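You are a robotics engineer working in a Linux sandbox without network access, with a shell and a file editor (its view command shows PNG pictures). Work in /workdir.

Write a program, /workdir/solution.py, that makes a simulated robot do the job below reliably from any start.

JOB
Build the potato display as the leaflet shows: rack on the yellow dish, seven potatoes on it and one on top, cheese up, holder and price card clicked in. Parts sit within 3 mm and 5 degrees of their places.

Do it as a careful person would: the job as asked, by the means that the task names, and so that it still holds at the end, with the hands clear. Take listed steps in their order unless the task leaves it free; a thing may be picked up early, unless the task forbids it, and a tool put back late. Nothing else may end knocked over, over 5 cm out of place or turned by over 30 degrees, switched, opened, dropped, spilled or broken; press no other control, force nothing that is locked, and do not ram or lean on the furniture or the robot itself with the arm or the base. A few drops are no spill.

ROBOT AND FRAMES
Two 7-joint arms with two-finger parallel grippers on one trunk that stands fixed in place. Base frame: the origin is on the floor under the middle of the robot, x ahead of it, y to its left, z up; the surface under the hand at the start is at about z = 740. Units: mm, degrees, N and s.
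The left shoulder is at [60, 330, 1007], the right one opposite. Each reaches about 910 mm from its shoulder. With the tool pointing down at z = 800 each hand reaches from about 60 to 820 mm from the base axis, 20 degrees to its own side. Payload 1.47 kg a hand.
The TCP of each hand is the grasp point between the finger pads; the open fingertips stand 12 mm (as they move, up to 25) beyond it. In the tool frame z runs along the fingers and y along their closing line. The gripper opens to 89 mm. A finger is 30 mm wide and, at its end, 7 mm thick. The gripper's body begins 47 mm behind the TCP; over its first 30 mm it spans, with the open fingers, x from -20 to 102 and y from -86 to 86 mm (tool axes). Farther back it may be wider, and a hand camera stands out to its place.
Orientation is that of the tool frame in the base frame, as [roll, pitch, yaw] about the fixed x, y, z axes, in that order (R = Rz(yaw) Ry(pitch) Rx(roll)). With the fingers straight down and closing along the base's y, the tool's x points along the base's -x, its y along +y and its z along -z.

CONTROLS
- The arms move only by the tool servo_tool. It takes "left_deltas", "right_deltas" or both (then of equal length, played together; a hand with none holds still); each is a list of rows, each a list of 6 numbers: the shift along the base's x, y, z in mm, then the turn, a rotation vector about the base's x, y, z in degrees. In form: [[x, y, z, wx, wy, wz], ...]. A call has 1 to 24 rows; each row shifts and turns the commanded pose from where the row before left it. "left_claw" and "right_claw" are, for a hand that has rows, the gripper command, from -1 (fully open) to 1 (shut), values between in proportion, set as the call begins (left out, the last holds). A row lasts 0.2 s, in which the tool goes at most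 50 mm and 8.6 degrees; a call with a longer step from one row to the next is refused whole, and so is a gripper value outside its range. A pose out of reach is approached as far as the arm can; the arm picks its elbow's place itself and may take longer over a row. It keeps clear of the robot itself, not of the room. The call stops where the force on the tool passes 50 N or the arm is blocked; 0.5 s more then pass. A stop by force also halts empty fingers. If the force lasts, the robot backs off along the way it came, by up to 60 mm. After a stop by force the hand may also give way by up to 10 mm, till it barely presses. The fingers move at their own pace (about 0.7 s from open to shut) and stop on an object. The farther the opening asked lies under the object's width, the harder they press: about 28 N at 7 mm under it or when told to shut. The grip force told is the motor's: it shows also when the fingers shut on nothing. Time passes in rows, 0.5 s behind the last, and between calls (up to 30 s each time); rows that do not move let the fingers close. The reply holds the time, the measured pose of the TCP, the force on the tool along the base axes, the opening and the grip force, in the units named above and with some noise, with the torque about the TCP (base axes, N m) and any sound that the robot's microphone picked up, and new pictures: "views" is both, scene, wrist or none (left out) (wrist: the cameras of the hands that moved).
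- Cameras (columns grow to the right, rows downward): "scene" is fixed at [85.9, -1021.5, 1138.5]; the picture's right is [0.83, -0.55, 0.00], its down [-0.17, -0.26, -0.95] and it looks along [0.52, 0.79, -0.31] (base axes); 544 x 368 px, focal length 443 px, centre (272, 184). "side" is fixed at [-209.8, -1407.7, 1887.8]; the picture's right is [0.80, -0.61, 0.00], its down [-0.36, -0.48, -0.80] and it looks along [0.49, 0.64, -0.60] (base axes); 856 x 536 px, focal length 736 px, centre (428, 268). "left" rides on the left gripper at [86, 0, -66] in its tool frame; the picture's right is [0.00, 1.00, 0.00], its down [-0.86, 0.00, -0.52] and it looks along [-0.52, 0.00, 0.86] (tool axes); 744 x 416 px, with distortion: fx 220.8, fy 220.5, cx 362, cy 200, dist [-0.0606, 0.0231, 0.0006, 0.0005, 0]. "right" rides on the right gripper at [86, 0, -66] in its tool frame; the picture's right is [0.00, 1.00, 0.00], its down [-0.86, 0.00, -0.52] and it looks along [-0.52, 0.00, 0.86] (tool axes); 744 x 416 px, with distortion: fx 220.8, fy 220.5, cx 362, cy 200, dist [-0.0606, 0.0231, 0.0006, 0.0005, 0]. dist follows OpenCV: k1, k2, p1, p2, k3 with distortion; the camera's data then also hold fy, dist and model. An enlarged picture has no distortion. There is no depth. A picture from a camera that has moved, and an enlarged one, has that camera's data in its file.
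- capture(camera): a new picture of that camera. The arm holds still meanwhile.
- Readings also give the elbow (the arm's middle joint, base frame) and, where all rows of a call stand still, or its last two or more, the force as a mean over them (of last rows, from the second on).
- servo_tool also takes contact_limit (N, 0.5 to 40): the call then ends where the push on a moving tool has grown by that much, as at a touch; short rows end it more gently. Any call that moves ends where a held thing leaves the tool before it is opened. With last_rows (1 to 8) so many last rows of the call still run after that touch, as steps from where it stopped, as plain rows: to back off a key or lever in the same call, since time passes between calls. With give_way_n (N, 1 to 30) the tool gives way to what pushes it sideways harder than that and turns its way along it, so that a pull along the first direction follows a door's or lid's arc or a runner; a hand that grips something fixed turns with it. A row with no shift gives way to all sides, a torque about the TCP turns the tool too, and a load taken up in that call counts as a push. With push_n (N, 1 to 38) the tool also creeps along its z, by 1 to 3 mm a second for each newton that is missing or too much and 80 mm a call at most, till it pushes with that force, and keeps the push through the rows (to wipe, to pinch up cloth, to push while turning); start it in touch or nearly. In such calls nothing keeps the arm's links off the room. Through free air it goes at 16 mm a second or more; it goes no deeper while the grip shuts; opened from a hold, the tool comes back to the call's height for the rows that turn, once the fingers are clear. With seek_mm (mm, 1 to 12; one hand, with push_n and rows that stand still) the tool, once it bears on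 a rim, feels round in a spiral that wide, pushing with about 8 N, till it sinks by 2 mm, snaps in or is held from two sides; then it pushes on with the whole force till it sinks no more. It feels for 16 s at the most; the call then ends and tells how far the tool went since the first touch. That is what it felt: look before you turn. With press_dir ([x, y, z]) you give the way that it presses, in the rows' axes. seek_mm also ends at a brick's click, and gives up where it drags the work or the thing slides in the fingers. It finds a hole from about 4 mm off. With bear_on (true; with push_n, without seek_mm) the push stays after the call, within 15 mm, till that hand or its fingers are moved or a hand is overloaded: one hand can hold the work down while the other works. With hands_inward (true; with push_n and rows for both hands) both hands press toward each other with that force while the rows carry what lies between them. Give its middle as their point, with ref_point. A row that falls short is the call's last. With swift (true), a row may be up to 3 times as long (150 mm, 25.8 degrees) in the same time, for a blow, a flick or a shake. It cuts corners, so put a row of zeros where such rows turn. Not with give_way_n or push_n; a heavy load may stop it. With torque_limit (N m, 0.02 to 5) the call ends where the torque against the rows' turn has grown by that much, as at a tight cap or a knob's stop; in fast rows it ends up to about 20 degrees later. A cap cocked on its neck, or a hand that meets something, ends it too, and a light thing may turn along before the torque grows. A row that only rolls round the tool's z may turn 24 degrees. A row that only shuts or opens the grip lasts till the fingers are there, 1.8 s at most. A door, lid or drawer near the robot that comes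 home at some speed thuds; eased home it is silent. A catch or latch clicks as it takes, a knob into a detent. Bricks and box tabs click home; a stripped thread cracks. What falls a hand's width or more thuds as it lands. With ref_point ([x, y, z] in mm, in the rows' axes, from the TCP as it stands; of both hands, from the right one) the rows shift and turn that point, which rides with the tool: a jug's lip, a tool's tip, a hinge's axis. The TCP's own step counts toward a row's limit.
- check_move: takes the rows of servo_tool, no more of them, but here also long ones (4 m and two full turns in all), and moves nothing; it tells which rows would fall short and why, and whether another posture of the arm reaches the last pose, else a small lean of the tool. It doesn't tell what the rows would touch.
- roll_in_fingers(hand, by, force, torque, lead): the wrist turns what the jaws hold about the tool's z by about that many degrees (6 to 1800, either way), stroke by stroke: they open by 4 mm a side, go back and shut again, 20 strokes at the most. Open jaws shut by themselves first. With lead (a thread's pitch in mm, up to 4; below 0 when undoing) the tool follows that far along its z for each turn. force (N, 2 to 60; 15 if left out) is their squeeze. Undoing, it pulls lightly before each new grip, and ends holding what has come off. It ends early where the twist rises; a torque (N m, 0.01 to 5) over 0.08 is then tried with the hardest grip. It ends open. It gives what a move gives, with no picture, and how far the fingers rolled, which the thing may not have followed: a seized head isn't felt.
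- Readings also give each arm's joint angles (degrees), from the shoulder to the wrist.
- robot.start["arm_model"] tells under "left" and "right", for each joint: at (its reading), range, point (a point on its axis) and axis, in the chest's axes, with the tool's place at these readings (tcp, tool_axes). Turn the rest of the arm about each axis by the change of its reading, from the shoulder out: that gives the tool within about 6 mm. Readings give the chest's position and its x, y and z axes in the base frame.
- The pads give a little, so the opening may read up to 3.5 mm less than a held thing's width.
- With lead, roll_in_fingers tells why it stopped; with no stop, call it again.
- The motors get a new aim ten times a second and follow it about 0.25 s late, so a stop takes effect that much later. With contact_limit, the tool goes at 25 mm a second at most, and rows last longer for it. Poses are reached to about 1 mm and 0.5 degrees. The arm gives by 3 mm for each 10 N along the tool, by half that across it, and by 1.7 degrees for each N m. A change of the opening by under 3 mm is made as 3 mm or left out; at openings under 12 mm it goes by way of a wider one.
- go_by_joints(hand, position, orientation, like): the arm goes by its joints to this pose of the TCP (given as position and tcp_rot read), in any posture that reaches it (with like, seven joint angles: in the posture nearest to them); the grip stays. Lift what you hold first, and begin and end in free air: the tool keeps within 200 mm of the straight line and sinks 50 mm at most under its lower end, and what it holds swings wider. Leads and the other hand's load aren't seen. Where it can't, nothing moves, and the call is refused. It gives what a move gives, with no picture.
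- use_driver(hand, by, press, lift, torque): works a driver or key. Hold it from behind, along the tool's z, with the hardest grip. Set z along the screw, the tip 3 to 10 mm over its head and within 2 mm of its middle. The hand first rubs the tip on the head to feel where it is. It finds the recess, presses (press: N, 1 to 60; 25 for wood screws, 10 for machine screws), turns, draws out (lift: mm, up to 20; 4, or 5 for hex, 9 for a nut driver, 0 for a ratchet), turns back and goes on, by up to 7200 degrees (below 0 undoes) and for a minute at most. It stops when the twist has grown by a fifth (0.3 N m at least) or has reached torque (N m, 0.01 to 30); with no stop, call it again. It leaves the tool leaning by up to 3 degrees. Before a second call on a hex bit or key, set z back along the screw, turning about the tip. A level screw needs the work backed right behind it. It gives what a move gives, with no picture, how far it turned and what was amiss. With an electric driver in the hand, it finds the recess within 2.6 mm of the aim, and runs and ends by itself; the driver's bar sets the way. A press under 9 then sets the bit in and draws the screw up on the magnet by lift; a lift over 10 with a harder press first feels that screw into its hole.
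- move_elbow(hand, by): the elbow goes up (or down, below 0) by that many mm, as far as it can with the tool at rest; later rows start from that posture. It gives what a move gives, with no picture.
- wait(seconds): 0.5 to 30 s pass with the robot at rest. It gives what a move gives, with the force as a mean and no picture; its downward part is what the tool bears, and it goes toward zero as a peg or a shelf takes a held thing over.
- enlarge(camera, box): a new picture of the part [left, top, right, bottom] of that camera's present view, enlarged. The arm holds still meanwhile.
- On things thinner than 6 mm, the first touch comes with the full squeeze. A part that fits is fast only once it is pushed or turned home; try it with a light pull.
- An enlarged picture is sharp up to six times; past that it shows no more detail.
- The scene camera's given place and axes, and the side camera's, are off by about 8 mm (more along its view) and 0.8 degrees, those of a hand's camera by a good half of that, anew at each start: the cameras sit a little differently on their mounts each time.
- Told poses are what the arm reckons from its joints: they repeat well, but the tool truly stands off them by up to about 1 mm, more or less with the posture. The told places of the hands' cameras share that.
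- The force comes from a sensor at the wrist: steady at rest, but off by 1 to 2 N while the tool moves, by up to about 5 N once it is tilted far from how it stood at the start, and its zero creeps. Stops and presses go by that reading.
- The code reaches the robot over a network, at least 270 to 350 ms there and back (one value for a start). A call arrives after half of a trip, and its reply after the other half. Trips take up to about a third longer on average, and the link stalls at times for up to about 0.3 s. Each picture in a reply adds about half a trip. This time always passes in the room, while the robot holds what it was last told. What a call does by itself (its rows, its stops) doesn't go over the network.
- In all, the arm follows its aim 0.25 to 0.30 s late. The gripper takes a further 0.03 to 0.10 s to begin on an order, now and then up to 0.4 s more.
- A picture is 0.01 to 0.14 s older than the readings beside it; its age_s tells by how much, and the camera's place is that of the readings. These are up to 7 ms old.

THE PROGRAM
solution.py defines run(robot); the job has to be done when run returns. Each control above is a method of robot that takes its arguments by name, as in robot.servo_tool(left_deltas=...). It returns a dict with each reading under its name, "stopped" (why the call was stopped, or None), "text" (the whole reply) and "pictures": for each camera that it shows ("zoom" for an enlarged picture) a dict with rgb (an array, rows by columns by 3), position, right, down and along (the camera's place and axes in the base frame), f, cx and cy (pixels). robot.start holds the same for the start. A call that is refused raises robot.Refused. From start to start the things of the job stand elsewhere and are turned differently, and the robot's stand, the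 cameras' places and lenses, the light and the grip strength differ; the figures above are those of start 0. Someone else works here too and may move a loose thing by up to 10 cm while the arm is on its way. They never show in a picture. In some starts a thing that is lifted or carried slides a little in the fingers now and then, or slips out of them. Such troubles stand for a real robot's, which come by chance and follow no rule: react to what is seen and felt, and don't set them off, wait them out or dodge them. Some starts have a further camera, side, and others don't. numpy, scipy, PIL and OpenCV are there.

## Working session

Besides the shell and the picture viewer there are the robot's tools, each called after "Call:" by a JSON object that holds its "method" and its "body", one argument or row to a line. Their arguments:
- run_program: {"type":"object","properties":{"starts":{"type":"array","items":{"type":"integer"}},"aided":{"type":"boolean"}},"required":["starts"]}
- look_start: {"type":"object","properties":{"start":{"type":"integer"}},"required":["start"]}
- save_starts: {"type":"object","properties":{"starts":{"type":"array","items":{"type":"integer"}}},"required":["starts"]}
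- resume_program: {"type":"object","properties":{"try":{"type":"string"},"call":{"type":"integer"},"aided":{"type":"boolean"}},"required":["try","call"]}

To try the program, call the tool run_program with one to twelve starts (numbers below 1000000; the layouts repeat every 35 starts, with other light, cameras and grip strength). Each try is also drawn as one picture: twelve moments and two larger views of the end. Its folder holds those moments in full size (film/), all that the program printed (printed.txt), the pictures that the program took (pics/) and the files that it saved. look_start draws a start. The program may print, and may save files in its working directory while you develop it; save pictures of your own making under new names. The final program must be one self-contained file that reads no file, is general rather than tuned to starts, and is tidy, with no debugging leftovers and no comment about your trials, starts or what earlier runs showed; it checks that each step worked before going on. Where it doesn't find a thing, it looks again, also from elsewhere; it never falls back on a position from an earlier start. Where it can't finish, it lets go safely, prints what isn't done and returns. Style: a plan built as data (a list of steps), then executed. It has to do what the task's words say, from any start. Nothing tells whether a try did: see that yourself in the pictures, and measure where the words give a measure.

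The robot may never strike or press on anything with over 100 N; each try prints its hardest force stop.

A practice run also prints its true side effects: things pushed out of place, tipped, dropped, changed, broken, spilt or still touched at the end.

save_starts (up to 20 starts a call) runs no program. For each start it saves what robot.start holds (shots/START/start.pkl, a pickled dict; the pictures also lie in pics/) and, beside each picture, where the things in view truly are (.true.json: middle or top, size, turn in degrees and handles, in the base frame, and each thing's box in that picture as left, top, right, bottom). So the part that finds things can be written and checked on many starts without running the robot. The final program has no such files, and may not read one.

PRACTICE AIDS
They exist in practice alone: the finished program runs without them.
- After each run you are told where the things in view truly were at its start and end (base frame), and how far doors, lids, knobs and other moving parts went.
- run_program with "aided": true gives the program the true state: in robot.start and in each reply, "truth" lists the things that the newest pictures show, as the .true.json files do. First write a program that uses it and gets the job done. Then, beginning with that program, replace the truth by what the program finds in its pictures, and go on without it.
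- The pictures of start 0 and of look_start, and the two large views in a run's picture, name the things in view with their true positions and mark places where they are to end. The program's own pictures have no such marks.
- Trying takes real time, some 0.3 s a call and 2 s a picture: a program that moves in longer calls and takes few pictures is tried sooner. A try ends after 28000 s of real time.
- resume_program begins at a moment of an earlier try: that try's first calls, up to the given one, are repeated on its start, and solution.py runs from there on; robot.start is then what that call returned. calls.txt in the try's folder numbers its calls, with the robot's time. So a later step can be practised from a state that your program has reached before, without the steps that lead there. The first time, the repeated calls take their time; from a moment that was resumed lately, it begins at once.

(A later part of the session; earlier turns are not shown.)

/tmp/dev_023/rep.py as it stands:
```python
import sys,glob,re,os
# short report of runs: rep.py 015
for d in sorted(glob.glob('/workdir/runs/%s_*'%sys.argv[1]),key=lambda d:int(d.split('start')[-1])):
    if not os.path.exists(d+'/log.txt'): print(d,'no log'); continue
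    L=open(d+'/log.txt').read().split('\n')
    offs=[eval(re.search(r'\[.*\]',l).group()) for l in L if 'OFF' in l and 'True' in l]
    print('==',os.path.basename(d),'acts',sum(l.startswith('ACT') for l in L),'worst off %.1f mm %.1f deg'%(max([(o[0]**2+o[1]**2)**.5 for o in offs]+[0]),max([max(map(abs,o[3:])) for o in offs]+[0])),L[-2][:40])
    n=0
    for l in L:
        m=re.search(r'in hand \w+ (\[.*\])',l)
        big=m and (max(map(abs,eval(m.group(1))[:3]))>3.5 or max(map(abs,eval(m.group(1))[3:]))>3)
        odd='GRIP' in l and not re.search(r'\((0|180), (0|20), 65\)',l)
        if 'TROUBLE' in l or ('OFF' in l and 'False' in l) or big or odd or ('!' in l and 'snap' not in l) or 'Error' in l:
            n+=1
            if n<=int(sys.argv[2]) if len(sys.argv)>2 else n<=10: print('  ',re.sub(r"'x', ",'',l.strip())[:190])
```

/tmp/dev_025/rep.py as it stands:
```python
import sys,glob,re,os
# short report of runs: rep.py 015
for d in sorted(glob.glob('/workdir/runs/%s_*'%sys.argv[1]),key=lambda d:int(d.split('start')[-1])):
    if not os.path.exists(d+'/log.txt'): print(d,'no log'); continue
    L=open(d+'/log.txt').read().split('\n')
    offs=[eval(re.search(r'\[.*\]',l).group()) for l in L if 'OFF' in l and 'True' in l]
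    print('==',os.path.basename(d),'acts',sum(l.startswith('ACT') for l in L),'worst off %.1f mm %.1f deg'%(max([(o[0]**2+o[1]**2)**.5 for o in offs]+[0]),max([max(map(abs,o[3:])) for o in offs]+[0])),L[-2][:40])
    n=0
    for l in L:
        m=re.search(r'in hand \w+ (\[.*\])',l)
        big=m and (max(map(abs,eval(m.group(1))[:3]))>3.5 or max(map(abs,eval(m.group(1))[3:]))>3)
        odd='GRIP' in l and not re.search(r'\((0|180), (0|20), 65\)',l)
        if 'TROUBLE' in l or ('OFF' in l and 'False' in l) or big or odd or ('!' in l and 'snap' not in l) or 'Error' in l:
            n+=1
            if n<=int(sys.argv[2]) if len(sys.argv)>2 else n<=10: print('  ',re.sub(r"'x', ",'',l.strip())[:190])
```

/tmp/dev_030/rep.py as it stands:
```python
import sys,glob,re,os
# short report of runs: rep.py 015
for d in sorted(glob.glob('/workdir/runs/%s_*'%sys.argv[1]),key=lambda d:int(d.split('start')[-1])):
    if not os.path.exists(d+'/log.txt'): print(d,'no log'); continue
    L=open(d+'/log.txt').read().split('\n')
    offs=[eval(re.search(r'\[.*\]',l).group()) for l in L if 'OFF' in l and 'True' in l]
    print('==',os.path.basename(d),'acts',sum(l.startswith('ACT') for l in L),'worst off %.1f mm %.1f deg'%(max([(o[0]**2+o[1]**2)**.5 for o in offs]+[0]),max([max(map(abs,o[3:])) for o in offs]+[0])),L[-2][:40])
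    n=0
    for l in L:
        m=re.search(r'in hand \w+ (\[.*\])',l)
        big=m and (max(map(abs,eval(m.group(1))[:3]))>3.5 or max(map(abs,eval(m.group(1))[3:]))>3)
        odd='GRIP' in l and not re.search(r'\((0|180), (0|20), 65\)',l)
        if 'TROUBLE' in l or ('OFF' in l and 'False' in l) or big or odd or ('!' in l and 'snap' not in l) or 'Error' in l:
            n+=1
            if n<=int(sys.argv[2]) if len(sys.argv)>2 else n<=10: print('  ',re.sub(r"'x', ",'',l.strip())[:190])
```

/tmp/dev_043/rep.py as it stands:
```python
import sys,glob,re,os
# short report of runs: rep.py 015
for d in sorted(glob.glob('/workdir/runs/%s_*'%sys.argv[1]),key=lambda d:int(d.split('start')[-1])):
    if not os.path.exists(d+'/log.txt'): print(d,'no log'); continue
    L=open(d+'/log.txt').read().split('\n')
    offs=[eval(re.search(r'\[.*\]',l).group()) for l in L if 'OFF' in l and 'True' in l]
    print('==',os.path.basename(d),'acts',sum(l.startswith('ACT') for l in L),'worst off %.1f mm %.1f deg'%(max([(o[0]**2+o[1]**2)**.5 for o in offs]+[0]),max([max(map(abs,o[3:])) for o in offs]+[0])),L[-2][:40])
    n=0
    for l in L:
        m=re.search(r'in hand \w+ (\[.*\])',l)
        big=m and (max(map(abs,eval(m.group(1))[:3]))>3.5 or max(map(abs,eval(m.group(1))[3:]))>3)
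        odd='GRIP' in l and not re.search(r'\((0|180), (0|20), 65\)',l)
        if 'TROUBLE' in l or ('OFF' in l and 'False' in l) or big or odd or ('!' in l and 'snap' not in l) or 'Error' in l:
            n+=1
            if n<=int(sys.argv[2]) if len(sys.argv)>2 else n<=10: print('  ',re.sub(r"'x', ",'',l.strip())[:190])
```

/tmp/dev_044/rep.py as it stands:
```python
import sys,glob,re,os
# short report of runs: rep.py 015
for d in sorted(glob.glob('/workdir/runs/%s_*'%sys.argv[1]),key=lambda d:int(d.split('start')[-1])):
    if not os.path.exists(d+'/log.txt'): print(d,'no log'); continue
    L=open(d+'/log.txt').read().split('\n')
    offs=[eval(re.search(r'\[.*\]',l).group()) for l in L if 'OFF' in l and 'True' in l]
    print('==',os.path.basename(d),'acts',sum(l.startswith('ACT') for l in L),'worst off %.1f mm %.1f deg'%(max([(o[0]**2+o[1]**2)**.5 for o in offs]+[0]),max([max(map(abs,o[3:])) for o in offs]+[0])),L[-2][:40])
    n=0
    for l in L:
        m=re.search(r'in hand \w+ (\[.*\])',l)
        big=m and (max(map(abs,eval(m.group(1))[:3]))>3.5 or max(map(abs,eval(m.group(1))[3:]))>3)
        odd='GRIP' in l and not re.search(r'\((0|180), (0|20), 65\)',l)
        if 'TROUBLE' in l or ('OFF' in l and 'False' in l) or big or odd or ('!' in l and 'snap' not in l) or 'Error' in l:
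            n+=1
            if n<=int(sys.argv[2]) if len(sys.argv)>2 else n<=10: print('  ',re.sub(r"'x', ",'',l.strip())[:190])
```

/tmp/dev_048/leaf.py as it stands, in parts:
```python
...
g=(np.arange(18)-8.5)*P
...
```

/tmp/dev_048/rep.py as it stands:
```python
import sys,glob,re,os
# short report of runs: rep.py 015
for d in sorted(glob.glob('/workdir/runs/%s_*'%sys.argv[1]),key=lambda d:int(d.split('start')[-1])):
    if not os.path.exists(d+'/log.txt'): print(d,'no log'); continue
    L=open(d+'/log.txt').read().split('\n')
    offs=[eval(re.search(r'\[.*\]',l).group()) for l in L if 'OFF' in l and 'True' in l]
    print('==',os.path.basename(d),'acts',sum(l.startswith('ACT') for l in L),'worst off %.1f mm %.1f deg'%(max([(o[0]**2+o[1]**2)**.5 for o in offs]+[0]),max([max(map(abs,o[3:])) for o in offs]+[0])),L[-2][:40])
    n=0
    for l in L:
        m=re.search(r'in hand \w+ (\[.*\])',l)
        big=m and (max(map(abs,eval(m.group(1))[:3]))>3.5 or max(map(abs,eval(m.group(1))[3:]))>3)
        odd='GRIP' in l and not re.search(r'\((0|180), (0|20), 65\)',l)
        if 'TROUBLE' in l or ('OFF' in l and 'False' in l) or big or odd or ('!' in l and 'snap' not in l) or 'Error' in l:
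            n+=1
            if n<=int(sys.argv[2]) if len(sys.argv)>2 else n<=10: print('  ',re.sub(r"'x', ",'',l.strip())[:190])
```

Call:
{"method": "run_program", "body": {
  "starts": [219,220,221,222,223,224,225,226,227,228],
  "aided": true
}}

```text
start 219: the program ran to its end; ended at 1330 s after 862 calls; force stops 0; side effects: none; picture: runs/049_start219/film.png
truly, at the start (base frame, mm): square yellow dish middle [635.0, -116.0, 776.0], turned -91.0 degrees; potato rack middle [498.0, -452.0, 765.0], turned -87.0 degrees; cheese potato middle [522.0, 113.0, 764.0], turned -173.0 degrees; cheese potato middle [516.0, 198.0, 764.0], turned -180.0 degrees; cheese potato middle [508.0, 281.0, 764.0], turned 5.0 degrees; cheese potato middle [620.0, 119.0, 764.0], turned -176.0 degrees; cheese potato middle [612.0, 202.0, 764.0], turned 0.0 degrees; cheese potato middle [608.0, 291.0, 764.0], turned -171.0 degrees; cheese potato middle [716.0, 123.0, 764.0], turned 8.0 degrees; cheese potato middle [712.0, 212.0, 764.0], turned -178.0 degrees; card holder middle [745.0, -421.0, 811.0], turned -69.0 degrees; cheese potato price card middle [788.0, -528.0, 781.0], turned -69.0 degrees; dark baking tray middle [613.0, 204.0, 746.0], turned -86.0 degrees; uncapped kale pouch middle [557.0, 450.0, 806.0], turned -87.0 degrees; uncapped kale pouch middle [627.0, 450.0, 806.0], turned -92.0 degrees; uncapped kale pouch middle [697.0, 450.0, 806.0], turned -89.0 degrees
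truly, at the end (base frame, mm): square yellow dish middle [635.0, -116.0, 776.0], turned -91.0 degrees; potato rack middle [634.0, -116.0, 820.0], turned -91.0 degrees; cheese potato middle [700.0, -164.0, 835.0], turned -91.0 degrees; cheese potato middle [703.0, -67.0, 835.0], turned -91.0 degrees; cheese potato middle [632.0, -116.0, 874.0], turned -91.0 degrees; cheese potato middle [631.0, -193.0, 835.0], turned -91.0 degrees; cheese potato middle [632.0, -116.0, 835.0], turned -91.0 degrees; cheese potato middle [561.0, -162.0, 835.0], turned -91.0 degrees; cheese potato middle [633.0, -39.0, 835.0], turned -91.0 degrees; cheese potato middle [563.0, -66.0, 835.0], turned -91.0 degrees; card holder middle [742.0, -118.0, 881.0], turned -91.0 degrees; cheese potato price card middle [742.0, -118.0, 969.0], turned -91.0 degrees; uncapped kale pouch middle [557.0, 450.0, 806.0], turned -87.0 degrees; uncapped carrot pouch middle [557.0, 570.0, 806.0], turned -93.0 degrees; uncapped kale pouch middle [627.0, 450.0, 806.0], turned -92.0 degrees; uncapped carrot pouch middle [627.0, 570.0, 806.0], turned -88.0 degrees
truly, parts that move: pizza box inner wall turns from 90 (shut) to 0 (open) degrees: 0 at the start, 0 to 0 on the way, 0 at the end; pizza box wall top turns from 90 (shut) to 0 (open) degrees: -0 at the start, -0 to -0 on the way, -0 at the end; pizza box front wall turns from 90 (shut) to 0 (open) degrees: -0 at the start, -0 to -0 on the way, -0 at the end; pizza box left front ear turns from 90 (shut) to 0 (open) degrees: -0 at the start, -0 to -0 on the way, -0 at the end
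middle potato on the rack: the left hand was stopped
The potato display is built.

start 220: the program ran to its end; ended at 1158 s after 771 calls; force stops 0; side effects: none; picture: runs/049_start220/film.png
truly, at the start (base frame, mm): square yellow dish middle [636.0, -175.0, 776.0], turned -92.0 degrees; potato rack middle [581.0, -522.0, 765.0], turned 87.0 degrees; cheese potato middle [468.0, 82.0, 764.0], turned 177.0 degrees; cheese potato middle [478.0, 167.0, 764.0], turned 170.0 degrees; cheese potato middle [485.0, 250.0, 764.0], turned -5.0 degrees; cheese potato middle [565.0, 71.0, 764.0], turned 174.0 degrees; cheese potato middle [572.0, 153.0, 764.0], turned -10.0 degrees; cheese potato middle [584.0, 242.0, 764.0], turned 179.0 degrees; cheese potato middle [661.0, 57.0, 764.0], turned -2.0 degrees; cheese potato middle [672.0, 146.0, 764.0], turned 172.0 degrees; card holder middle [850.0, -399.0, 811.0], turned -109.0 degrees; cheese potato price card middle [814.0, -509.0, 781.0], turned -109.0 degrees; dark baking tray middle [574.0, 155.0, 746.0], turned -96.0 degrees; uncapped kale pouch middle [557.0, 400.0, 806.0], turned -87.0 degrees; uncapped kale pouch middle [627.0, 400.0, 806.0], turned -92.0 degrees; uncapped kale pouch middle [697.0, 400.0, 806.0], turned -89.0 degrees
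truly, at the end (base frame, mm): square yellow dish middle [636.0, -175.0, 776.0], turned -92.0 degrees; potato rack middle [636.0, -175.0, 820.0], turned -92.0 degrees; cheese potato middle [702.0, -225.0, 835.0], turned -92.0 degrees; cheese potato middle [631.0, -251.0, 835.0], turned -92.0 degrees; cheese potato middle [562.0, -219.0, 835.0], turned -92.0 degrees; cheese potato middle [706.0, -129.0, 835.0], turned -92.0 degrees; cheese potato middle [634.0, -174.0, 835.0], turned -92.0 degrees; cheese potato middle [566.0, -123.0, 835.0], turned -93.0 degrees; cheese potato middle [637.0, -97.0, 835.0], turned -93.0 degrees; cheese potato middle [634.0, -174.0, 874.0], turned -92.0 degrees; card holder middle [744.0, -179.0, 881.0], turned -92.0 degrees; cheese potato price card middle [744.0, -179.0, 969.0], turned -92.0 degrees; uncapped kale pouch middle [557.0, 400.0, 806.0], turned -87.0 degrees; uncapped carrot pouch middle [557.0, 520.0, 806.0], turned -93.0 degrees; uncapped kale pouch middle [627.0, 400.0, 806.0], turned -92.0 degrees; uncapped carrot pouch middle [627.0, 520.0, 806.0], turned -88.0 degrees
truly, parts that move: pizza box inner wall turns from 90 (shut) to 0 (open) degrees: 0 at the start, 0 to 0 on the way, 0 at the end; pizza box left front ear turns from 90 (shut) to 0 (open) degrees: -0 at the start, -0 to -0 on the way, -0 at the end; pizza box wall top turns from 90 (shut) to 0 (open) degrees: -0 at the start, -0 to -0 on the way, -0 at the end; pizza box front wall turns from 90 (shut) to 0 (open) degrees: -0 at the start, -0 to -0 on the way, -0 at the end
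front left potato on the rack: the potato is not where it was
The potato display is built.

start 221: the program ran to its end; ended at 1293 s after 832 calls; force stops 0; side effects: none; picture: runs/049_start221/film.png
truly, at the start (base frame, mm): square yellow dish middle [579.0, -114.0, 776.0], turned -85.0 degrees; potato rack middle [507.0, -452.0, 765.0], turned -56.0 degrees; cheese potato middle [507.0, 120.0, 764.0], turned -176.0 degrees; cheese potato middle [506.0, 206.0, 764.0], turned 177.0 degrees; cheese potato middle [503.0, 288.0, 764.0], turned 2.0 degrees; cheese potato middle [605.0, 121.0, 764.0], turned -179.0 degrees; cheese potato middle [602.0, 203.0, 764.0], turned -3.0 degrees; cheese potato middle [603.0, 293.0, 764.0], turned -174.0 degrees; cheese potato middle [701.0, 118.0, 764.0], turned 5.0 degrees; cheese potato middle [702.0, 208.0, 764.0], turned 179.0 degrees; card holder middle [823.0, -383.0, 811.0], turned -63.0 degrees; cheese potato price card middle [876.0, -485.0, 781.0], turned -63.0 degrees; uncapped kale pouch middle [557.0, 450.0, 806.0], turned -87.0 degrees; dark baking tray middle [603.0, 205.0, 746.0], turned -89.0 degrees; uncapped kale pouch middle [627.0, 450.0, 806.0], turned -92.0 degrees
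truly, at the end (base frame, mm): square yellow dish middle [579.0, -114.0, 776.0], turned -85.0 degrees; potato rack middle [579.0, -115.0, 820.0], turned -85.0 degrees; cheese potato middle [651.0, -156.0, 835.0], turned -85.0 degrees; cheese potato middle [643.0, -61.0, 835.0], turned -86.0 degrees; cheese potato middle [571.0, -38.0, 835.0], turned -85.0 degrees; cheese potato middle [583.0, -191.0, 835.0], turned -86.0 degrees; cheese potato middle [577.0, -115.0, 835.0], turned -85.0 degrees; cheese potato middle [504.0, -72.0, 835.0], turned -85.0 degrees; cheese potato middle [511.0, -168.0, 835.0], turned -86.0 degrees; cheese potato middle [577.0, -114.0, 874.0], turned -86.0 degrees; card holder middle [686.0, -106.0, 881.0], turned -85.0 degrees; cheese potato price card middle [686.0, -105.0, 969.0], turned -85.0 degrees; uncapped kale pouch middle [557.0, 450.0, 806.0], turned -87.0 degrees; uncapped carrot pouch middle [557.0, 570.0, 806.0], turned -93.0 degrees; uncapped kale pouch middle [627.0, 450.0, 806.0], turned -92.0 degrees; uncapped carrot pouch middle [627.0, 570.0, 806.0], turned -88.0 degrees
truly, parts that move: pizza box inner wall turns from 90 (shut) to 0 (open) degrees: 0 at the start, 0 to 0 on the way, 0 at the end; pizza box left front ear turns from 90 (shut) to 0 (open) degrees: -0 at the start, -0 to -0 on the way, -0 at the end
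The potato display is built.

start 222: the program ran to its end; ended at 1313 s after 875 calls; force stops 0; side effects: none; picture: runs/049_start222/film.png
truly, at the start (base frame, mm): square yellow dish middle [469.0, -177.0, 776.0], turned 8.0 degrees; potato rack middle [445.0, -517.0, 765.0], turned -108.0 degrees; cheese potato middle [520.0, 58.0, 764.0], turned -176.0 degrees; cheese potato middle [518.0, 144.0, 764.0], turned 177.0 degrees; cheese potato middle [514.0, 226.0, 764.0], turned 2.0 degrees; cheese potato middle [618.0, 60.0, 764.0], turned -179.0 degrees; cheese potato middle [614.0, 142.0, 764.0], turned -3.0 degrees; cheese potato middle [614.0, 232.0, 764.0], turned -174.0 degrees; cheese potato middle [714.0, 58.0, 764.0], turned 5.0 degrees; cheese potato middle [714.0, 148.0, 764.0], turned 179.0 degrees; card holder middle [751.0, -326.0, 811.0], turned -78.0 degrees; cheese potato price card middle [776.0, -438.0, 781.0], turned -78.0 degrees; dark baking tray middle [615.0, 144.0, 746.0], turned -89.0 degrees; uncapped kale pouch middle [557.0, 400.0, 806.0], turned -87.0 degrees
truly, at the end (base frame, mm): square yellow dish middle [469.0, -177.0, 776.0], turned 8.0 degrees; potato rack middle [469.0, -177.0, 820.0], turned -82.0 degrees; cheese potato middle [468.0, -176.0, 874.0], turned -83.0 degrees; cheese potato middle [392.0, -136.0, 835.0], turned -82.0 degrees; cheese potato middle [530.0, -118.0, 835.0], turned -83.0 degrees; cheese potato middle [543.0, -214.0, 835.0], turned -82.0 degrees; cheese potato middle [478.0, -252.0, 835.0], turned -82.0 degrees; cheese potato middle [458.0, -99.0, 835.0], turned -83.0 degrees; cheese potato middle [467.0, -176.0, 835.0], turned -82.0 degrees; cheese potato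 middle [405.0, -232.0, 835.0], turned -83.0 degrees; card holder middle [577.0, -162.0, 881.0], turned -82.0 degrees; cheese potato price card middle [578.0, -163.0, 969.0], turned -82.0 degrees; uncapped kale pouch middle [557.0, 400.0, 806.0], turned -87.0 degrees; uncapped carrot pouch middle [557.0, 520.0, 806.0], turned -93.0 degrees; uncapped kale pouch middle [627.0, 400.0, 806.0], turned -92.0 degrees; uncapped carrot pouch middle [627.0, 520.0, 806.0], turned -88.0 degrees
truly, parts that move: pizza box inner wall turns from 90 (shut) to 0 (open) degrees: 0 at the start, 0 to 0 on the way, 0 at the end; pizza box wall top turns from 90 (shut) to 0 (open) degrees: -0 at the start, -0 to -0 on the way, -0 at the end; pizza box right front ear turns from 90 (shut) to 0 (open) degrees: -0 at the start, -0 to -0 on the way, -0 at the end; pizza box front wall turns from 90 (shut) to 0 (open) degrees: -0 at the start, -0 to -0 on the way, -0 at the end
back right potato on the rack: the right hand was stopped
The potato display is built.

start 223: the program ran to its end; ended at 1076 s after 732 calls; force stops 0; side effects: none; picture: runs/049_start223/film.png
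truly, at the start (base frame, mm): square yellow dish middle [631.0, -143.0, 776.0], turned 88.0 degrees; potato rack middle [519.0, -437.0, 765.0], turned -3.0 degrees; cheese potato middle [516.0, 73.0, 764.0], turned -174.0 degrees; cheese potato middle [512.0, 159.0, 764.0], turned 179.0 degrees; cheese potato middle [506.0, 242.0, 764.0], turned 4.0 degrees; cheese potato middle [614.0, 78.0, 764.0], turned -177.0 degrees; cheese potato middle [608.0, 160.0, 764.0], turned -1.0 degrees; cheese potato middle [606.0, 250.0, 764.0], turned -172.0 degrees; cheese potato middle [710.0, 79.0, 764.0], turned 7.0 degrees; cheese potato middle [708.0, 168.0, 764.0], turned -179.0 degrees; card holder middle [796.0, -363.0, 811.0], turned -95.0 degrees; cheese potato price card middle [788.0, -478.0, 781.0], turned -95.0 degrees; uncapped kale pouch middle [557.0, 400.0, 806.0], turned -87.0 degrees; uncapped kale pouch middle [627.0, 400.0, 806.0], turned -92.0 degrees; dark baking tray middle [609.0, 162.0, 746.0], turned -87.0 degrees; uncapped carrot pouch middle [557.0, 520.0, 806.0], turned -93.0 degrees
truly, at the end (base frame, mm): square yellow dish middle [631.0, -143.0, 776.0], turned 88.0 degrees; potato rack middle [631.0, -143.0, 820.0], turned -92.0 degrees; cheese potato middle [698.0, -192.0, 835.0], turned -92.0 degrees; cheese potato middle [562.0, -92.0, 835.0], turned -92.0 degrees; cheese potato middle [701.0, -97.0, 835.0], turned -92.0 degrees; cheese potato middle [630.0, -141.0, 874.0], turned -92.0 degrees; cheese potato middle [627.0, -220.0, 835.0], turned -92.0 degrees; cheese potato middle [633.0, -65.0, 835.0], turned -92.0 degrees; cheese potato middle [630.0, -142.0, 835.0], turned -92.0 degrees; cheese potato middle [558.0, -188.0,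 835.0], turned -92.0 degrees; card holder middle [739.0, -147.0, 881.0], turned -92.0 degrees; cheese potato price card middle [740.0, -146.0, 969.0], turned -91.0 degrees; uncapped kale pouch middle [557.0, 400.0, 806.0], turned -87.0 degrees; uncapped carrot pouch middle [557.0, 520.0, 806.0], turned -93.0 degrees; uncapped kale pouch middle [627.0, 400.0, 806.0], turned -92.0 degrees; uncapped carrot pouch middle [627.0, 520.0, 806.0], turned -88.0 degrees
truly, parts that move: pizza box inner wall turns from 90 (shut) to 0 (open) degrees: 0 at the start, 0 to 0 on the way, 0 at the end
back left potato on the rack: the potato is not where it was
The potato display is built.

start 224: the program ran to its end; ended at 1155 s after 748 calls; force stops 0; side effects: none; picture: runs/049_start224/film.png
truly, at the start (base frame, mm): square yellow dish middle [618.0, -187.0, 776.0], turned -6.0 degrees; potato rack middle [594.0, -505.0, 765.0], turned -80.0 degrees; cheese potato middle [484.0, 66.0, 764.0], turned -177.0 degrees; cheese potato middle [485.0, 152.0, 764.0], turned 176.0 degrees; cheese potato middle [484.0, 235.0, 764.0], turned 1.0 degrees; cheese potato middle [583.0, 65.0, 764.0], turned 180.0 degrees; cheese potato middle [581.0, 148.0, 764.0], turned -4.0 degrees; cheese potato middle [584.0, 237.0, 764.0], turned -175.0 degrees; cheese potato middle [679.0, 61.0, 764.0], turned 4.0 degrees; cheese potato middle [681.0, 150.0, 764.0], turned 178.0 degrees; card holder middle [874.0, -386.0, 811.0], turned -68.0 degrees; cheese potato price card middle [918.0, -492.0, 781.0], turned -68.0 degrees; dark baking tray middle [582.0, 149.0, 746.0], turned -90.0 degrees; uncapped kale pouch middle [557.0, 400.0, 806.0], turned -87.0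 degrees; uncapped kale pouch middle [627.0, 400.0, 806.0], turned -92.0 degrees
truly, at the end (base frame, mm): square yellow dish middle [618.0, -187.0, 776.0], turned -6.0 degrees; potato rack middle [617.0, -187.0, 820.0], turned -96.0 degrees; cheese potato middle [681.0, -241.0, 835.0], turned -95.0 degrees; cheese potato middle [690.0, -145.0, 835.0], turned -96.0 degrees; cheese potato middle [615.0, -188.0, 835.0], turned -96.0 degrees; cheese potato middle [609.0, -263.0, 835.0], turned -96.0 degrees; cheese potato middle [623.0, -110.0, 835.0], turned -95.0 degrees; cheese potato middle [551.0, -132.0, 835.0], turned -96.0 degrees; cheese potato middle [541.0, -228.0, 835.0], turned -96.0 degrees; cheese potato middle [616.0, -186.0, 874.0], turned -96.0 degrees; card holder middle [725.0, -198.0, 881.0], turned -95.0 degrees; cheese potato price card middle [726.0, -198.0, 969.0], turned -95.0 degrees; uncapped kale pouch middle [557.0, 400.0, 806.0], turned -87.0 degrees; uncapped carrot pouch middle [557.0, 520.0, 806.0], turned -93.0 degrees; uncapped kale pouch middle [627.0, 400.0, 806.0], turned -92.0 degrees; uncapped carrot pouch middle [627.0, 520.0, 806.0], turned -88.0 degrees
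truly, parts that move: pizza box inner wall turns from 90 (shut) to 0 (open) degrees: 0 at the start, 0 to 0 on the way, 0 at the end; pizza box left front ear turns from 90 (shut) to 0 (open) degrees: -0 at the start, -0 to -0 on the way, -0 at the end
front right potato on the rack: the potato is not where it was
The potato display is built.

start 225: the program ran to its end; ended at 1153 s after 768 calls; force stops 0; side effects: none; picture: runs/049_start225/film.png
truly, at the start (base frame, mm): square yellow dish middle [623.0, -203.0, 776.0], turned -88.0 degrees; potato rack middle [504.0, -522.0, 765.0], turned -160.0 degrees; cheese potato middle [518.0, 46.0, 764.0], turned -175.0 degrees; cheese potato middle [516.0, 132.0, 764.0], turned 178.0 degrees; cheese potato middle [511.0, 215.0, 764.0], turned 3.0 degrees; cheese potato middle [616.0, 49.0, 764.0], turned -178.0 degrees; cheese potato middle [612.0, 132.0, 764.0], turned -2.0 degrees; cheese potato middle [611.0, 221.0, 764.0], turned -173.0 degrees; cheese potato middle [713.0, 49.0, 764.0], turned 6.0 degrees; cheese potato middle [712.0, 139.0, 764.0], turned 180.0 degrees; card holder middle [923.0, -389.0, 811.0], turned -116.0 degrees; cheese potato price card middle [874.0, -493.0, 781.0], turned -116.0 degrees; dark baking tray middle [613.0, 134.0, 746.0], turned -88.0 degrees; uncapped kale pouch middle [557.0, 400.0, 806.0], turned -87.0 degrees
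truly, at the end (base frame, mm): square yellow dish middle [623.0, -203.0, 776.0], turned -88.0 degrees; potato rack middle [623.0, -203.0, 820.0], turned -88.0 degrees; cheese potato middle [694.0, -248.0, 835.0], turned -88.0 degrees; cheese potato middle [690.0, -151.0, 835.0], turned -89.0 degrees; cheese potato middle [622.0, -202.0, 835.0], turned -88.0 degrees; cheese potato middle [624.0, -279.0, 835.0], turned -89.0 degrees; cheese potato middle [620.0, -125.0, 835.0], turned -88.0 degrees; cheese potato middle [550.0, -156.0, 835.0], turned -88.0 degrees; cheese potato middle [553.0, -253.0, 835.0], turned -88.0 degrees; cheese potato middle [622.0, -202.0, 874.0], turned -89.0 degrees; card holder middle [731.0, -199.0, 881.0], turned -88.0 degrees; cheese potato price card middle [731.0, -199.0, 969.0], turned -88.0 degrees; uncapped kale pouch middle [557.0, 400.0, 806.0], turned -87.0 degrees; uncapped carrot pouch middle [557.0, 520.0, 806.0], turned -93.0 degrees; uncapped kale pouch middle [627.0, 400.0, 806.0], turned -92.0 degrees; uncapped carrot pouch middle [627.0, 520.0, 806.0], turned -88.0 degrees
truly, parts that move: pizza box inner wall turns from 90 (shut) to 0 (open) degrees: 0 at the start, 0 to 0 on the way, 0 at the end; pizza box wall top turns from 90 (shut) to 0 (open) degrees: -0 at the start, -0 to -0 on the way, -0 at the end; pizza box right front ear turns from 90 (shut) to 0 (open) degrees: -0 at the start, -0 to -0 on the way, -0 at the end; pizza box front wall turns from 90 (shut) to 0 (open) degrees: -0 at the start, -0 to -0 on the way, -0 at the end
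The potato display is built.

start 226: the program ran to its end; ended at 1379 s after 899 calls; force stops 0; side effects: none; picture: runs/049_start226/film.png
truly, at the start (base frame, mm): square yellow dish middle [529.0, -212.0, 776.0], turned 167.0 degrees; potato rack middle [512.0, -542.0, 765.0], turned -73.0 degrees; cheese potato middle [434.0, 68.0, 764.0], turned 175.0 degrees; cheese potato middle [446.0, 153.0, 764.0], turned 168.0 degrees; cheese potato middle [455.0, 236.0, 764.0], turned -7.0 degrees; cheese potato middle [532.0, 55.0, 764.0], turned 172.0 degrees; cheese potato middle [540.0, 138.0, 764.0], turned -12.0 degrees; cheese potato middle [554.0, 226.0, 764.0], turned 177.0 degrees; cheese potato middle [627.0, 39.0, 764.0], turned -4.0 degrees; cheese potato middle [640.0, 128.0, 764.0], turned 170.0 degrees; card holder middle [821.0, -385.0, 811.0], turned -68.0 degrees; cheese potato price card middle [865.0, -492.0, 781.0], turned -68.0 degrees; dark baking tray middle [542.0, 139.0, 746.0], turned -98.0 degrees; uncapped kale pouch middle [557.0, 400.0, 806.0], turned -87.0 degrees; uncapped kale pouch middle [627.0, 400.0, 806.0], turned -92.0 degrees
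truly, at the end (base frame, mm): square yellow dish middle [529.0, -212.0, 776.0], turned 167.0 degrees; potato rack middle [528.0, -212.0, 820.0], turned -103.0 degrees; cheese potato middle [448.0, -241.0, 835.0], turned -103.0 degrees; cheese potato middle [470.0, -148.0, 835.0], turned -103.0 degrees; cheese potato middle [527.0, -211.0, 835.0], turned -103.0 degrees; cheese potato middle [584.0, -274.0, 835.0], turned -104.0 degrees; cheese potato middle [606.0, -180.0, 835.0], turned -103.0 degrees; cheese potato middle [527.0, -211.0, 874.0], turned -103.0 degrees; cheese potato middle [510.0, -286.0, 835.0], turned -103.0 degrees; cheese potato middle [545.0, -135.0, 835.0], turned -104.0 degrees; card holder middle [633.0, -236.0, 881.0], turned -103.0 degrees; cheese potato price card middle [633.0, -236.0, 969.0], turned -103.0 degrees; uncapped kale pouch middle [557.0, 400.0, 806.0], turned -87.0 degrees; uncapped carrot pouch middle [557.0, 520.0, 806.0], turned -93.0 degrees; uncapped kale pouch middle [627.0, 400.0, 806.0], turned -92.0 degrees; uncapped carrot pouch middle [627.0, 520.0, 806.0], turned -88.0 degrees
truly, parts that move: pizza box inner wall turns from 90 (shut) to 0 (open) degrees: 0 at the start, 0 to 0 on the way, 0 at the end
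front right potato on the rack: the right hand was stopped
The potato display is built.

start 227: the program ran to its end; ended at 1055 s after 712 calls; force stops 0; side effects: none; picture: runs/049_start227/film.png
truly, at the start (base frame, mm): square yellow dish middle [595.0, -209.0, 776.0], turned 4.0 degrees; potato rack middle [480.0, -515.0, 765.0], turned -164.0 degrees; cheese potato middle [509.0, 87.0, 764.0], turned 178.0 degrees; cheese potato middle [517.0, 173.0, 764.0], turned 171.0 degrees; cheese potato middle [522.0, 256.0, 764.0], turned -4.0 degrees; cheese potato middle [606.0, 78.0, 764.0], turned 175.0 degrees; cheese potato middle [612.0, 161.0, 764.0], turned -9.0 degrees; cheese potato middle [622.0, 250.0, 764.0], turned 180.0 degrees; cheese potato middle [702.0, 67.0, 764.0], turned -1.0 degrees; cheese potato middle [712.0, 155.0, 764.0], turned 173.0 degrees; card holder middle [834.0, -303.0, 811.0], turned -54.0 degrees; cheese potato price card middle [903.0, -395.0, 781.0], turned -54.0 degrees; uncapped kale pouch middle [557.0, 400.0, 806.0], turned -87.0 degrees; dark baking tray middle [613.0, 163.0, 746.0], turned -95.0 degrees; uncapped kale pouch middle [627.0, 400.0, 806.0], turned -92.0 degrees; uncapped kale pouch middle [697.0, 400.0, 806.0], turned -89.0 degrees
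truly, at the end (base frame, mm): square yellow dish middle [595.0, -209.0, 776.0], turned 4.0 degrees; potato rack middle [595.0, -208.0, 820.0], turned -86.0 degrees; cheese potato middle [667.0, -250.0, 835.0], turned -86.0 degrees; cheese potato middle [660.0, -153.0, 835.0], turned -86.0 degrees; cheese potato middle [589.0, -131.0, 835.0], turned -86.0 degrees; cheese potato middle [599.0, -284.0, 835.0], turned -85.0 degrees; cheese potato middle [594.0, -207.0, 835.0], turned -86.0 degrees; cheese potato middle [520.0, -164.0, 835.0], turned -86.0 degrees; cheese potato middle [528.0, -261.0, 835.0], turned -86.0 degrees; cheese potato middle [593.0, -207.0, 874.0], turned -86.0 degrees; card holder middle [703.0, -200.0, 881.0], turned -85.0 degrees; cheese potato price card middle [704.0, -199.0, 969.0], turned -85.0 degrees; uncapped kale pouch middle [557.0, 400.0, 806.0], turned -87.0 degrees; uncapped carrot pouch middle [557.0, 520.0, 806.0], turned -93.0 degrees; uncapped kale pouch middle [627.0, 400.0, 806.0], turned -92.0 degrees; uncapped carrot pouch middle [627.0, 520.0, 806.0], turned -88.0 degrees
truly, parts that move: pizza box inner wall turns from 90 (shut) to 0 (open) degrees: 0 at the start, 0 to 0 on the way, 0 at the end; pizza box wall top turns from 90 (shut) to 0 (open) degrees: -0 at the start, -0 to -0 on the way, -0 at the end; pizza box right front ear turns from 90 (shut) to 0 (open) degrees: -0 at the start, -0 to -0 on the way, -0 at the end; pizza box front wall turns from 90 (shut) to 0 (open) degrees: -0 at the start, -0 to -0 on the way, -0 at the end; pizza box left front ear turns from 90 (shut) to 0 (open) degrees: -0 at the start, -0 to -0 on the way, -0 at the end
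middle potato on the rack: the potato is not where it was
The potato display is built.

start 228: the program ran to its end; ended at 962 s after 638 calls; force stops 0; side effects: none; picture: runs/049_start228/film.png
truly, at the start (base frame, mm): square yellow dish middle [597.0, -293.0, 776.0], turned 177.0 degrees; potato rack middle [592.0, -632.0, 765.0], turned 46.0 degrees; cheese potato middle [452.0, -73.0, 764.0], turned -178.0 degrees; cheese potato middle [453.0, 13.0, 764.0], turned 175.0 degrees; cheese potato middle [452.0, 96.0, 764.0], turned 0.0 degrees; cheese potato middle [550.0, -75.0, 764.0], turned 179.0 degrees; cheese potato middle [549.0, 8.0, 764.0], turned -5.0 degrees; cheese potato middle [552.0, 97.0, 764.0], turned -176.0 degrees; cheese potato middle [646.0, -79.0, 764.0], turned 3.0 degrees; cheese potato middle [649.0, 10.0, 764.0], turned 177.0 degrees; card holder middle [839.0, -455.0, 811.0], turned -104.0 degrees; cheese potato price card middle [813.0, -567.0, 781.0], turned -104.0 degrees; dark baking tray middle [550.0, 10.0, 746.0], turned -91.0 degrees; uncapped kale pouch middle [557.0, 300.0, 806.0], turned -87.0 degrees; uncapped kale pouch middle [627.0, 300.0, 806.0], turned -92.0 degrees; uncapped kale pouch middle [697.0, 300.0, 806.0], turned -89.0 degrees
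truly, at the end (base frame, mm): square yellow dish middle [597.0, -293.0, 776.0], turned 177.0 degrees; potato rack middle [596.0, -293.0, 820.0], turned -93.0 degrees; cheese potato middle [662.0, -344.0, 835.0], turned -93.0 degrees; cheese potato middle [668.0, -248.0, 835.0], turned -93.0 degrees; cheese potato middle [594.0, -293.0, 835.0], turned -93.0 degrees; cheese potato middle [590.0, -369.0, 835.0], turned -94.0 degrees; cheese potato middle [599.0, -216.0, 835.0], turned -93.0 degrees; cheese potato middle [528.0, -240.0, 835.0], turned -93.0 degrees; cheese potato middle [522.0, -336.0, 835.0], turned -93.0 degrees; cheese potato middle [594.0, -293.0, 874.0], turned -93.0 degrees; card holder middle [705.0, -299.0, 881.0], turned -92.0 degrees; cheese potato price card middle [706.0, -299.0, 969.0], turned -92.0 degrees; uncapped carrot pouch middle [557.0, 420.0, 806.0], turned -93.0 degrees; uncapped kale pouch middle [557.0, 300.0, 806.0], turned -87.0 degrees; uncapped carrot pouch middle [627.0, 420.0, 806.0], turned -88.0 degrees; uncapped kale pouch middle [627.0, 300.0, 806.0], turned -92.0 degrees
truly, parts that move: pizza box inner wall turns from 90 (shut) to 0 (open) degrees: 0 at the start, 0 to 0 on the way, 0 at the end
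The potato display is built.
```

View /workdir/runs/049_start219/film.png

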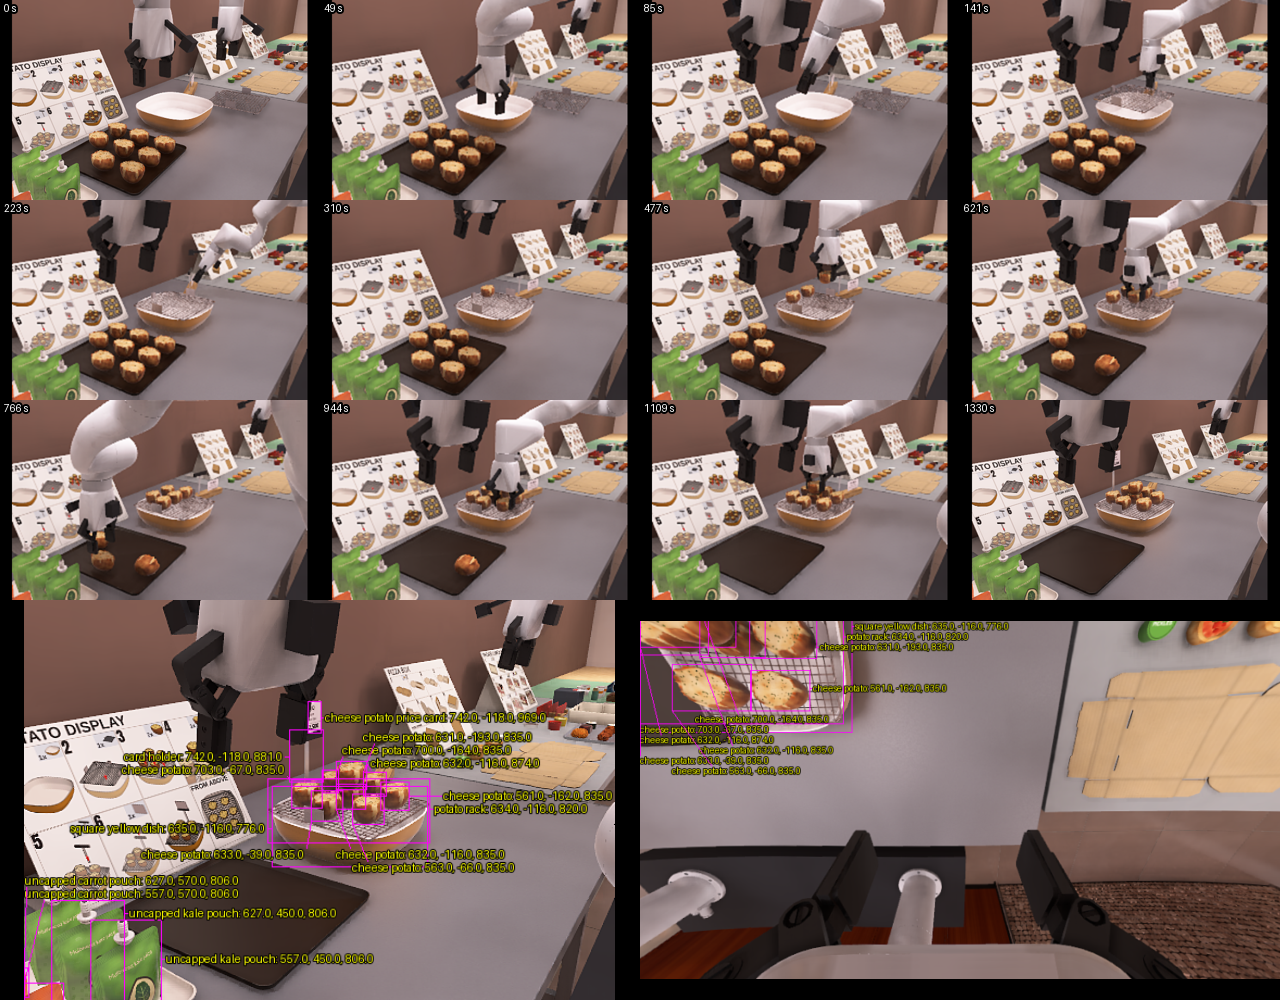

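```bash
cd /workdir/dev; python3 rep.py 049 4 | cut -c1-175; ls /workdir /workdir/dev /workdir/runs/049_start219/film; cat /workdir/NOTES* 2>/dev/null | head -40
```

```text
== 049_start219 acts 19 worst off 1.9 mm 0.6 deg real 640 s
   OFF racksits [-0.1, 1.2, 0.3, -0.1, -0.3, -0.0] False
   in hand potato [1.4, 1.0, -1.3, -3.2, 1.7, -3.4]
   ! #350 moveaside 531s l [507.4, 281.3, 860.2] [-0.8, 0.7, 0.0] 38.8 [-7, 5, 13, 130, -2, 44, 12] stopped in row 4 (left hand): the held thing left the tool; the commanded p
   TROUBLE #350 ['setpotato', 'fetchpotato', 'moveaside'] the left hand was stopped
== 049_start220 acts 19 worst off 1.0 mm 0.8 deg real 554 s
   OFF racksits [-0.4, 1.1, 0.3, -0.1, -0.3, 0.2] False
   TROUBLE #490 ['setpotato', 'fetchpotato', 'takepotato'] the potato is not where it was
== 049_start221 acts 19 worst off 0.7 mm 0.5 deg real 608 s
   OFF racksits [0.9, 1.2, 0.2, -0.3, -0.3, 0.5] False
   OFF racksits [-1.4, -0.0, 0.2, -0.3, -0.3, -0.2] False
== 049_start222 acts 19 worst off 1.3 mm 0.5 deg real 635 s
   OFF racksits [-0.4, 0.9, 0.2, -0.1, -0.3, -0.2] False
   ! #179 setpotato 261s r [519.7, 57.6, 870.3] [-0.3, -0.1, -0.7] 38.9 [41, 30, -1, 92, 1, 58, 35] stopped in row 5 (right hand): the held thing left the tool; the commanded 
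   TROUBLE #179 ['setpotato'] the right hand was stopped
   GRIP (516.1 141.9 783.3 yaw 177.1 tilt 0.7) right (270, 0, 82)
== 049_start223 acts 18 worst off 1.6 mm 0.6 deg real 521 s
   TROUBLE #178 ['setpotato', 'fetchpotato', 'takepotato'] the potato is not where it was
== 049_start224 acts 19 worst off 1.0 mm 0.5 deg real 542 s
   TROUBLE #409 ['setpotato', 'fetchpotato', 'takepotato'] the potato is not where it was
== 049_start225 acts 18 worst off 1.0 mm 0.4 deg real 544 s
   OFF potatosits [-1.4, 0.9, -0.0, 0.1, -0.3, -0.2] False
== 049_start226 acts 21 worst off 0.8 mm 0.4 deg real 658 s
   OFF racksits [-1.1, 1.0, 0.0, -0.3, -0.2, 0.6] False
   OFF racksits [0.4, -1.7, 0.1, -0.2, -0.2, 0.0] False
   OFF racksits [-0.5, 1.4, 0.1, -0.3, -0.2, -0.0] False
   ! #521 setpotato 790s r [544.5, 59.2, 913.8] [-0.3, 0.5, -0.4] 38.9 [36, 32, 4, 82, -2, 66, 40] stopped in row 6 (right hand): the held thing left the tool; the commanded p
== 049_start227 acts 18 worst off 1.6 mm 0.4 deg real 513 s
   TROUBLE #266 ['setpotato', 'fetchpotato', 'takepotato'] the potato is not where it was
== 049_start228 acts 18 worst off 1.5 mm 0.8 deg real 463 s
   OFF racksits [0.2, 1.5, -0.2, -0.1, -0.4, -0.4] False
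/workdir:
dev
pics
runs
shots
solution.py
start0

/workdir/dev:
align.py
base0.py
bundle.npz
bundle.py
dbg.py
e1.py
e2.py
e3.py
e4.py
e5.py
e6.py
e7.py
e8.py
ed.py
hist.py
kin.py
leaf.py
leafH0.npy
leaf_rect.png
lib.py
mk.sh
model.npy
motion0.py
p0_head.py
p1_geom.py
p2_potato.py
p3_calib.py
p3_edges.py
p4_rack.py
p4_sign.py
p5_hand.py
p5_moves.py
p6_job.py
p7_plan.py
py
reach.py
rep.py
res.sh
specks.txt
spk.py
t2.py
t3.py
t4.py
t5.py
t6.py
t7.py
t8.py
t9.py
t_geo.py
t_plan.py
t_pot.py
t_rack.py
t_rack2.py
t_sign.py
util.py

/workdir/runs/049_start219/film:
00_0s.png
01_49s.png
02_85s.png
03_141s.png
04_223s.png
05_310s.png
06_477s.png
07_621s.png
08_766s.png
09_944s.png
10_1109s.png
11_1330s.png
```

```bash
cd /workdir/dev; python3 -c "
from PIL import Image; i=Image.open('leaf_rect.png'); print(i.size); i.thumbnail((1500,1100)); i.save('/tmp/g.png')"; cat leaf.py | head -60; cat align.py | head -60
```

```text
(1451, 1451)
from util import *
from scipy.optimize import least_squares
from scipy.ndimage import map_coordinates, gaussian_filter
d='../runs/003_start0/'
ps=[load(d+n) for n in ['leaf2','leaf3_0','leaf3_1','leaf3_2','leaf3_3']]
p1=load(d+'leaf1')
# rough: rack frame corners in leaf1 (image upside down). rack x to the right of the leaflet, y up
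src=np.array([[1249-744,93],[1038-744,100],[1044-744,307],[1252-744,301]],float)
dst=np.array([[-117.5,-117.5],[117.5,-117.5],[117.5,117.5],[-117.5,117.5]])
n=(src-[p1['cx'],p1['cy']])/p1['f']
H=cv2.getPerspectiveTransform(dst.astype('f4'),n.astype('f4'))
S=5; E=145
def rect(H):
    xs=np.arange(-E*S,E*S+1)/S; X,Y=np.meshgrid(xs,-xs)
    q=np.stack([X,Y,np.ones_like(X)],-1)@H.T; q=q[...,:2]/q[...,2:]
    acc=np.zeros(X.shape+(3,)); w=np.zeros(X.shape)
    for p in ps:
        u=(q[...,0]*p['f']+p['cx']-0.5).astype('f4'); v=(q[...,1]*p['f']+p['cy']-0.5).astype('f4')
        m=(u>1)&(u<742)&(v>1)&(v<414)
        acc+=cv2.remap(p['rgb'],u,v,cv2.INTER_CUBIC)*m[...,None]; w+=m
    return (acc/np.maximum(w,1)[...,None]).astype('u1')
im=rect(H); Image.fromarray(im).save('../pics/a.png'); np.save('leafH0.npy',H)
for p in ps: print(p['f'],p['cx'],p['cy'])
P=232/19
g=(np.arange(18)-8.5)*P
for it in range(4):
    im=rect(H); G=gaussian_filter(im.astype(float).mean(2),2.5)
    yel=(im[...,0].astype(int)-im[...,2]>70)
    yel=cv2.dilate(yel.astype('u1'),np.ones((71,71)))>0
    A=[];Bq=[]
    for x in g:
        for y in g:
            u=int(round((x+E)*S)); v=int(round((E-y)*S))
            if yel[v,u] or max(abs(x),abs(y))>100 : continue
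            w=G[v-22:v+23,u-22:u+23]
            def cen(pr):
                i=np.argmin(pr[1:-1])+1; a,b,c=pr[i-1:i+2]; return i+0.5*(a-c)/(a-2*b+c)-22
            A.append((x,y)); Bq.append(((u+cen(w.mean(0)))/S-E, E-(v+cen(w.mean(1)))/S))
    A=np.array(A);Bq=np.array(Bq)
    M,inl=cv2.findHomography(A,Bq,cv2.RANSAC,0.4)
    r=cv2.perspectiveTransform(A[None],M)[0]-Bq
    print(len(A),inl.sum(),np.sqrt((r[inl[:,0]>0]**2).mean()))
    H=H@M
im=rect(H); Image.fromarray(im).save('leaf_rect.png')
G=im.astype('f4').mean(2)
def px(x,y): return int(round((x+E)*S)),int(round((E-y)*S))
u,v=px(0,0); T=G[v-85:v+85,u-115:u+115]
for x,y in [(-48,70),(48,70),(-77,0),(0,0),(77,0),(-48,-70),(48,-70)]:
    u,v=px(x,y); W=G[v-115:v+115,u-145:u+145]
    c=cv2.matchTemplate(W,T,cv2.TM_CCOEFF_NORMED); j,i=np.unravel_index(c.argmax(),c.shape)
    di=0.5*(c[j,i-1]-c[j,i+1])/(c[j,i-1]-2*c[j,i]+c[j,i+1]); dj=0.5*(c[j-1,i]-c[j+1,i])/(c[j-1,i]-2*c[j,i]+c[j+1,i])
    print(x+(i+di-30)/S,y-(j+dj-30)/S,c.max())
import matplotlib
from util import *
from scipy.ndimage import map_coordinates, gaussian_filter
from scipy.optimize import minimize
b=np.load('bundle.npz'); P=b['P']-[476,61,0]; area=b['area']
im=np.array(Image.open('leaf_rect.png')).astype(float); S=5;E=145
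D=gaussian_filter(np.clip(1-im[...,0]/190,0,1),1.5)
rot=lambda a:np.array([[np.cos(a),-np.sin(a)],[np.sin(a),np.cos(a)]])
Q=P[:,:2]@rot(np.radians(179)).T
inner=(Q[:,0]/24)**2+(Q[:,1]/16.5)**2<1
res=[]
for x,y in [(-47.4,69),(47.4,69),(-76,0),(0,0),(76,0),(-47.4,-69),(47.4,-69)]:
    def f(v):
        q=(1+v[3]/100)*Q[inner]@rot(np.radians(v[2])).T+v[:2]+[x,y]
        return -(map_coordinates(D,[(E-q[:,1])*S,(q[:,0]+E)*S],order=1)*np.minimum(area[inner],3)).sum()
    best=min(((f(np.array([a,c,t,0])),a,c,t) for a in np.arange(-4,4,.5) for c in np.arange(-4,4,.5) for t in (-3,0,3)))
    r=minimize(f,[*best[1:],0],method='Nelder-Mead',options=dict(initial_simplex=np.array([*best[1:],0])+np.r_[np.zeros((1,4)),np.eye(4)*.5])); print(x,y,r.x.round(2),round(r.fun,1)); res.append(r.x)
v=np.mean(res,0); print(v)
q=Q@rot(np.radians(v[2])).T+v[:2]
out=cv2.resize(im[(E-35)*S:(E+35)*S,(E-40)*S:(E+40)*S].astype('u1'),None,fx=3,fy=3,interpolation=cv2.INTER_CUBIC)
for (x,y),a in zip(q,area): cv2.circle(out,(int((x+40)*15+1),int((35-y)*15+1)),int(15*np.sqrt(a/np.pi)),(0,0,255),2)
Image.fromarray(out).save('../pics/a.png')
np.save('model.npy',np.c_[q,P[:,2]-785,area,b['cnt'],b['rm']])
```

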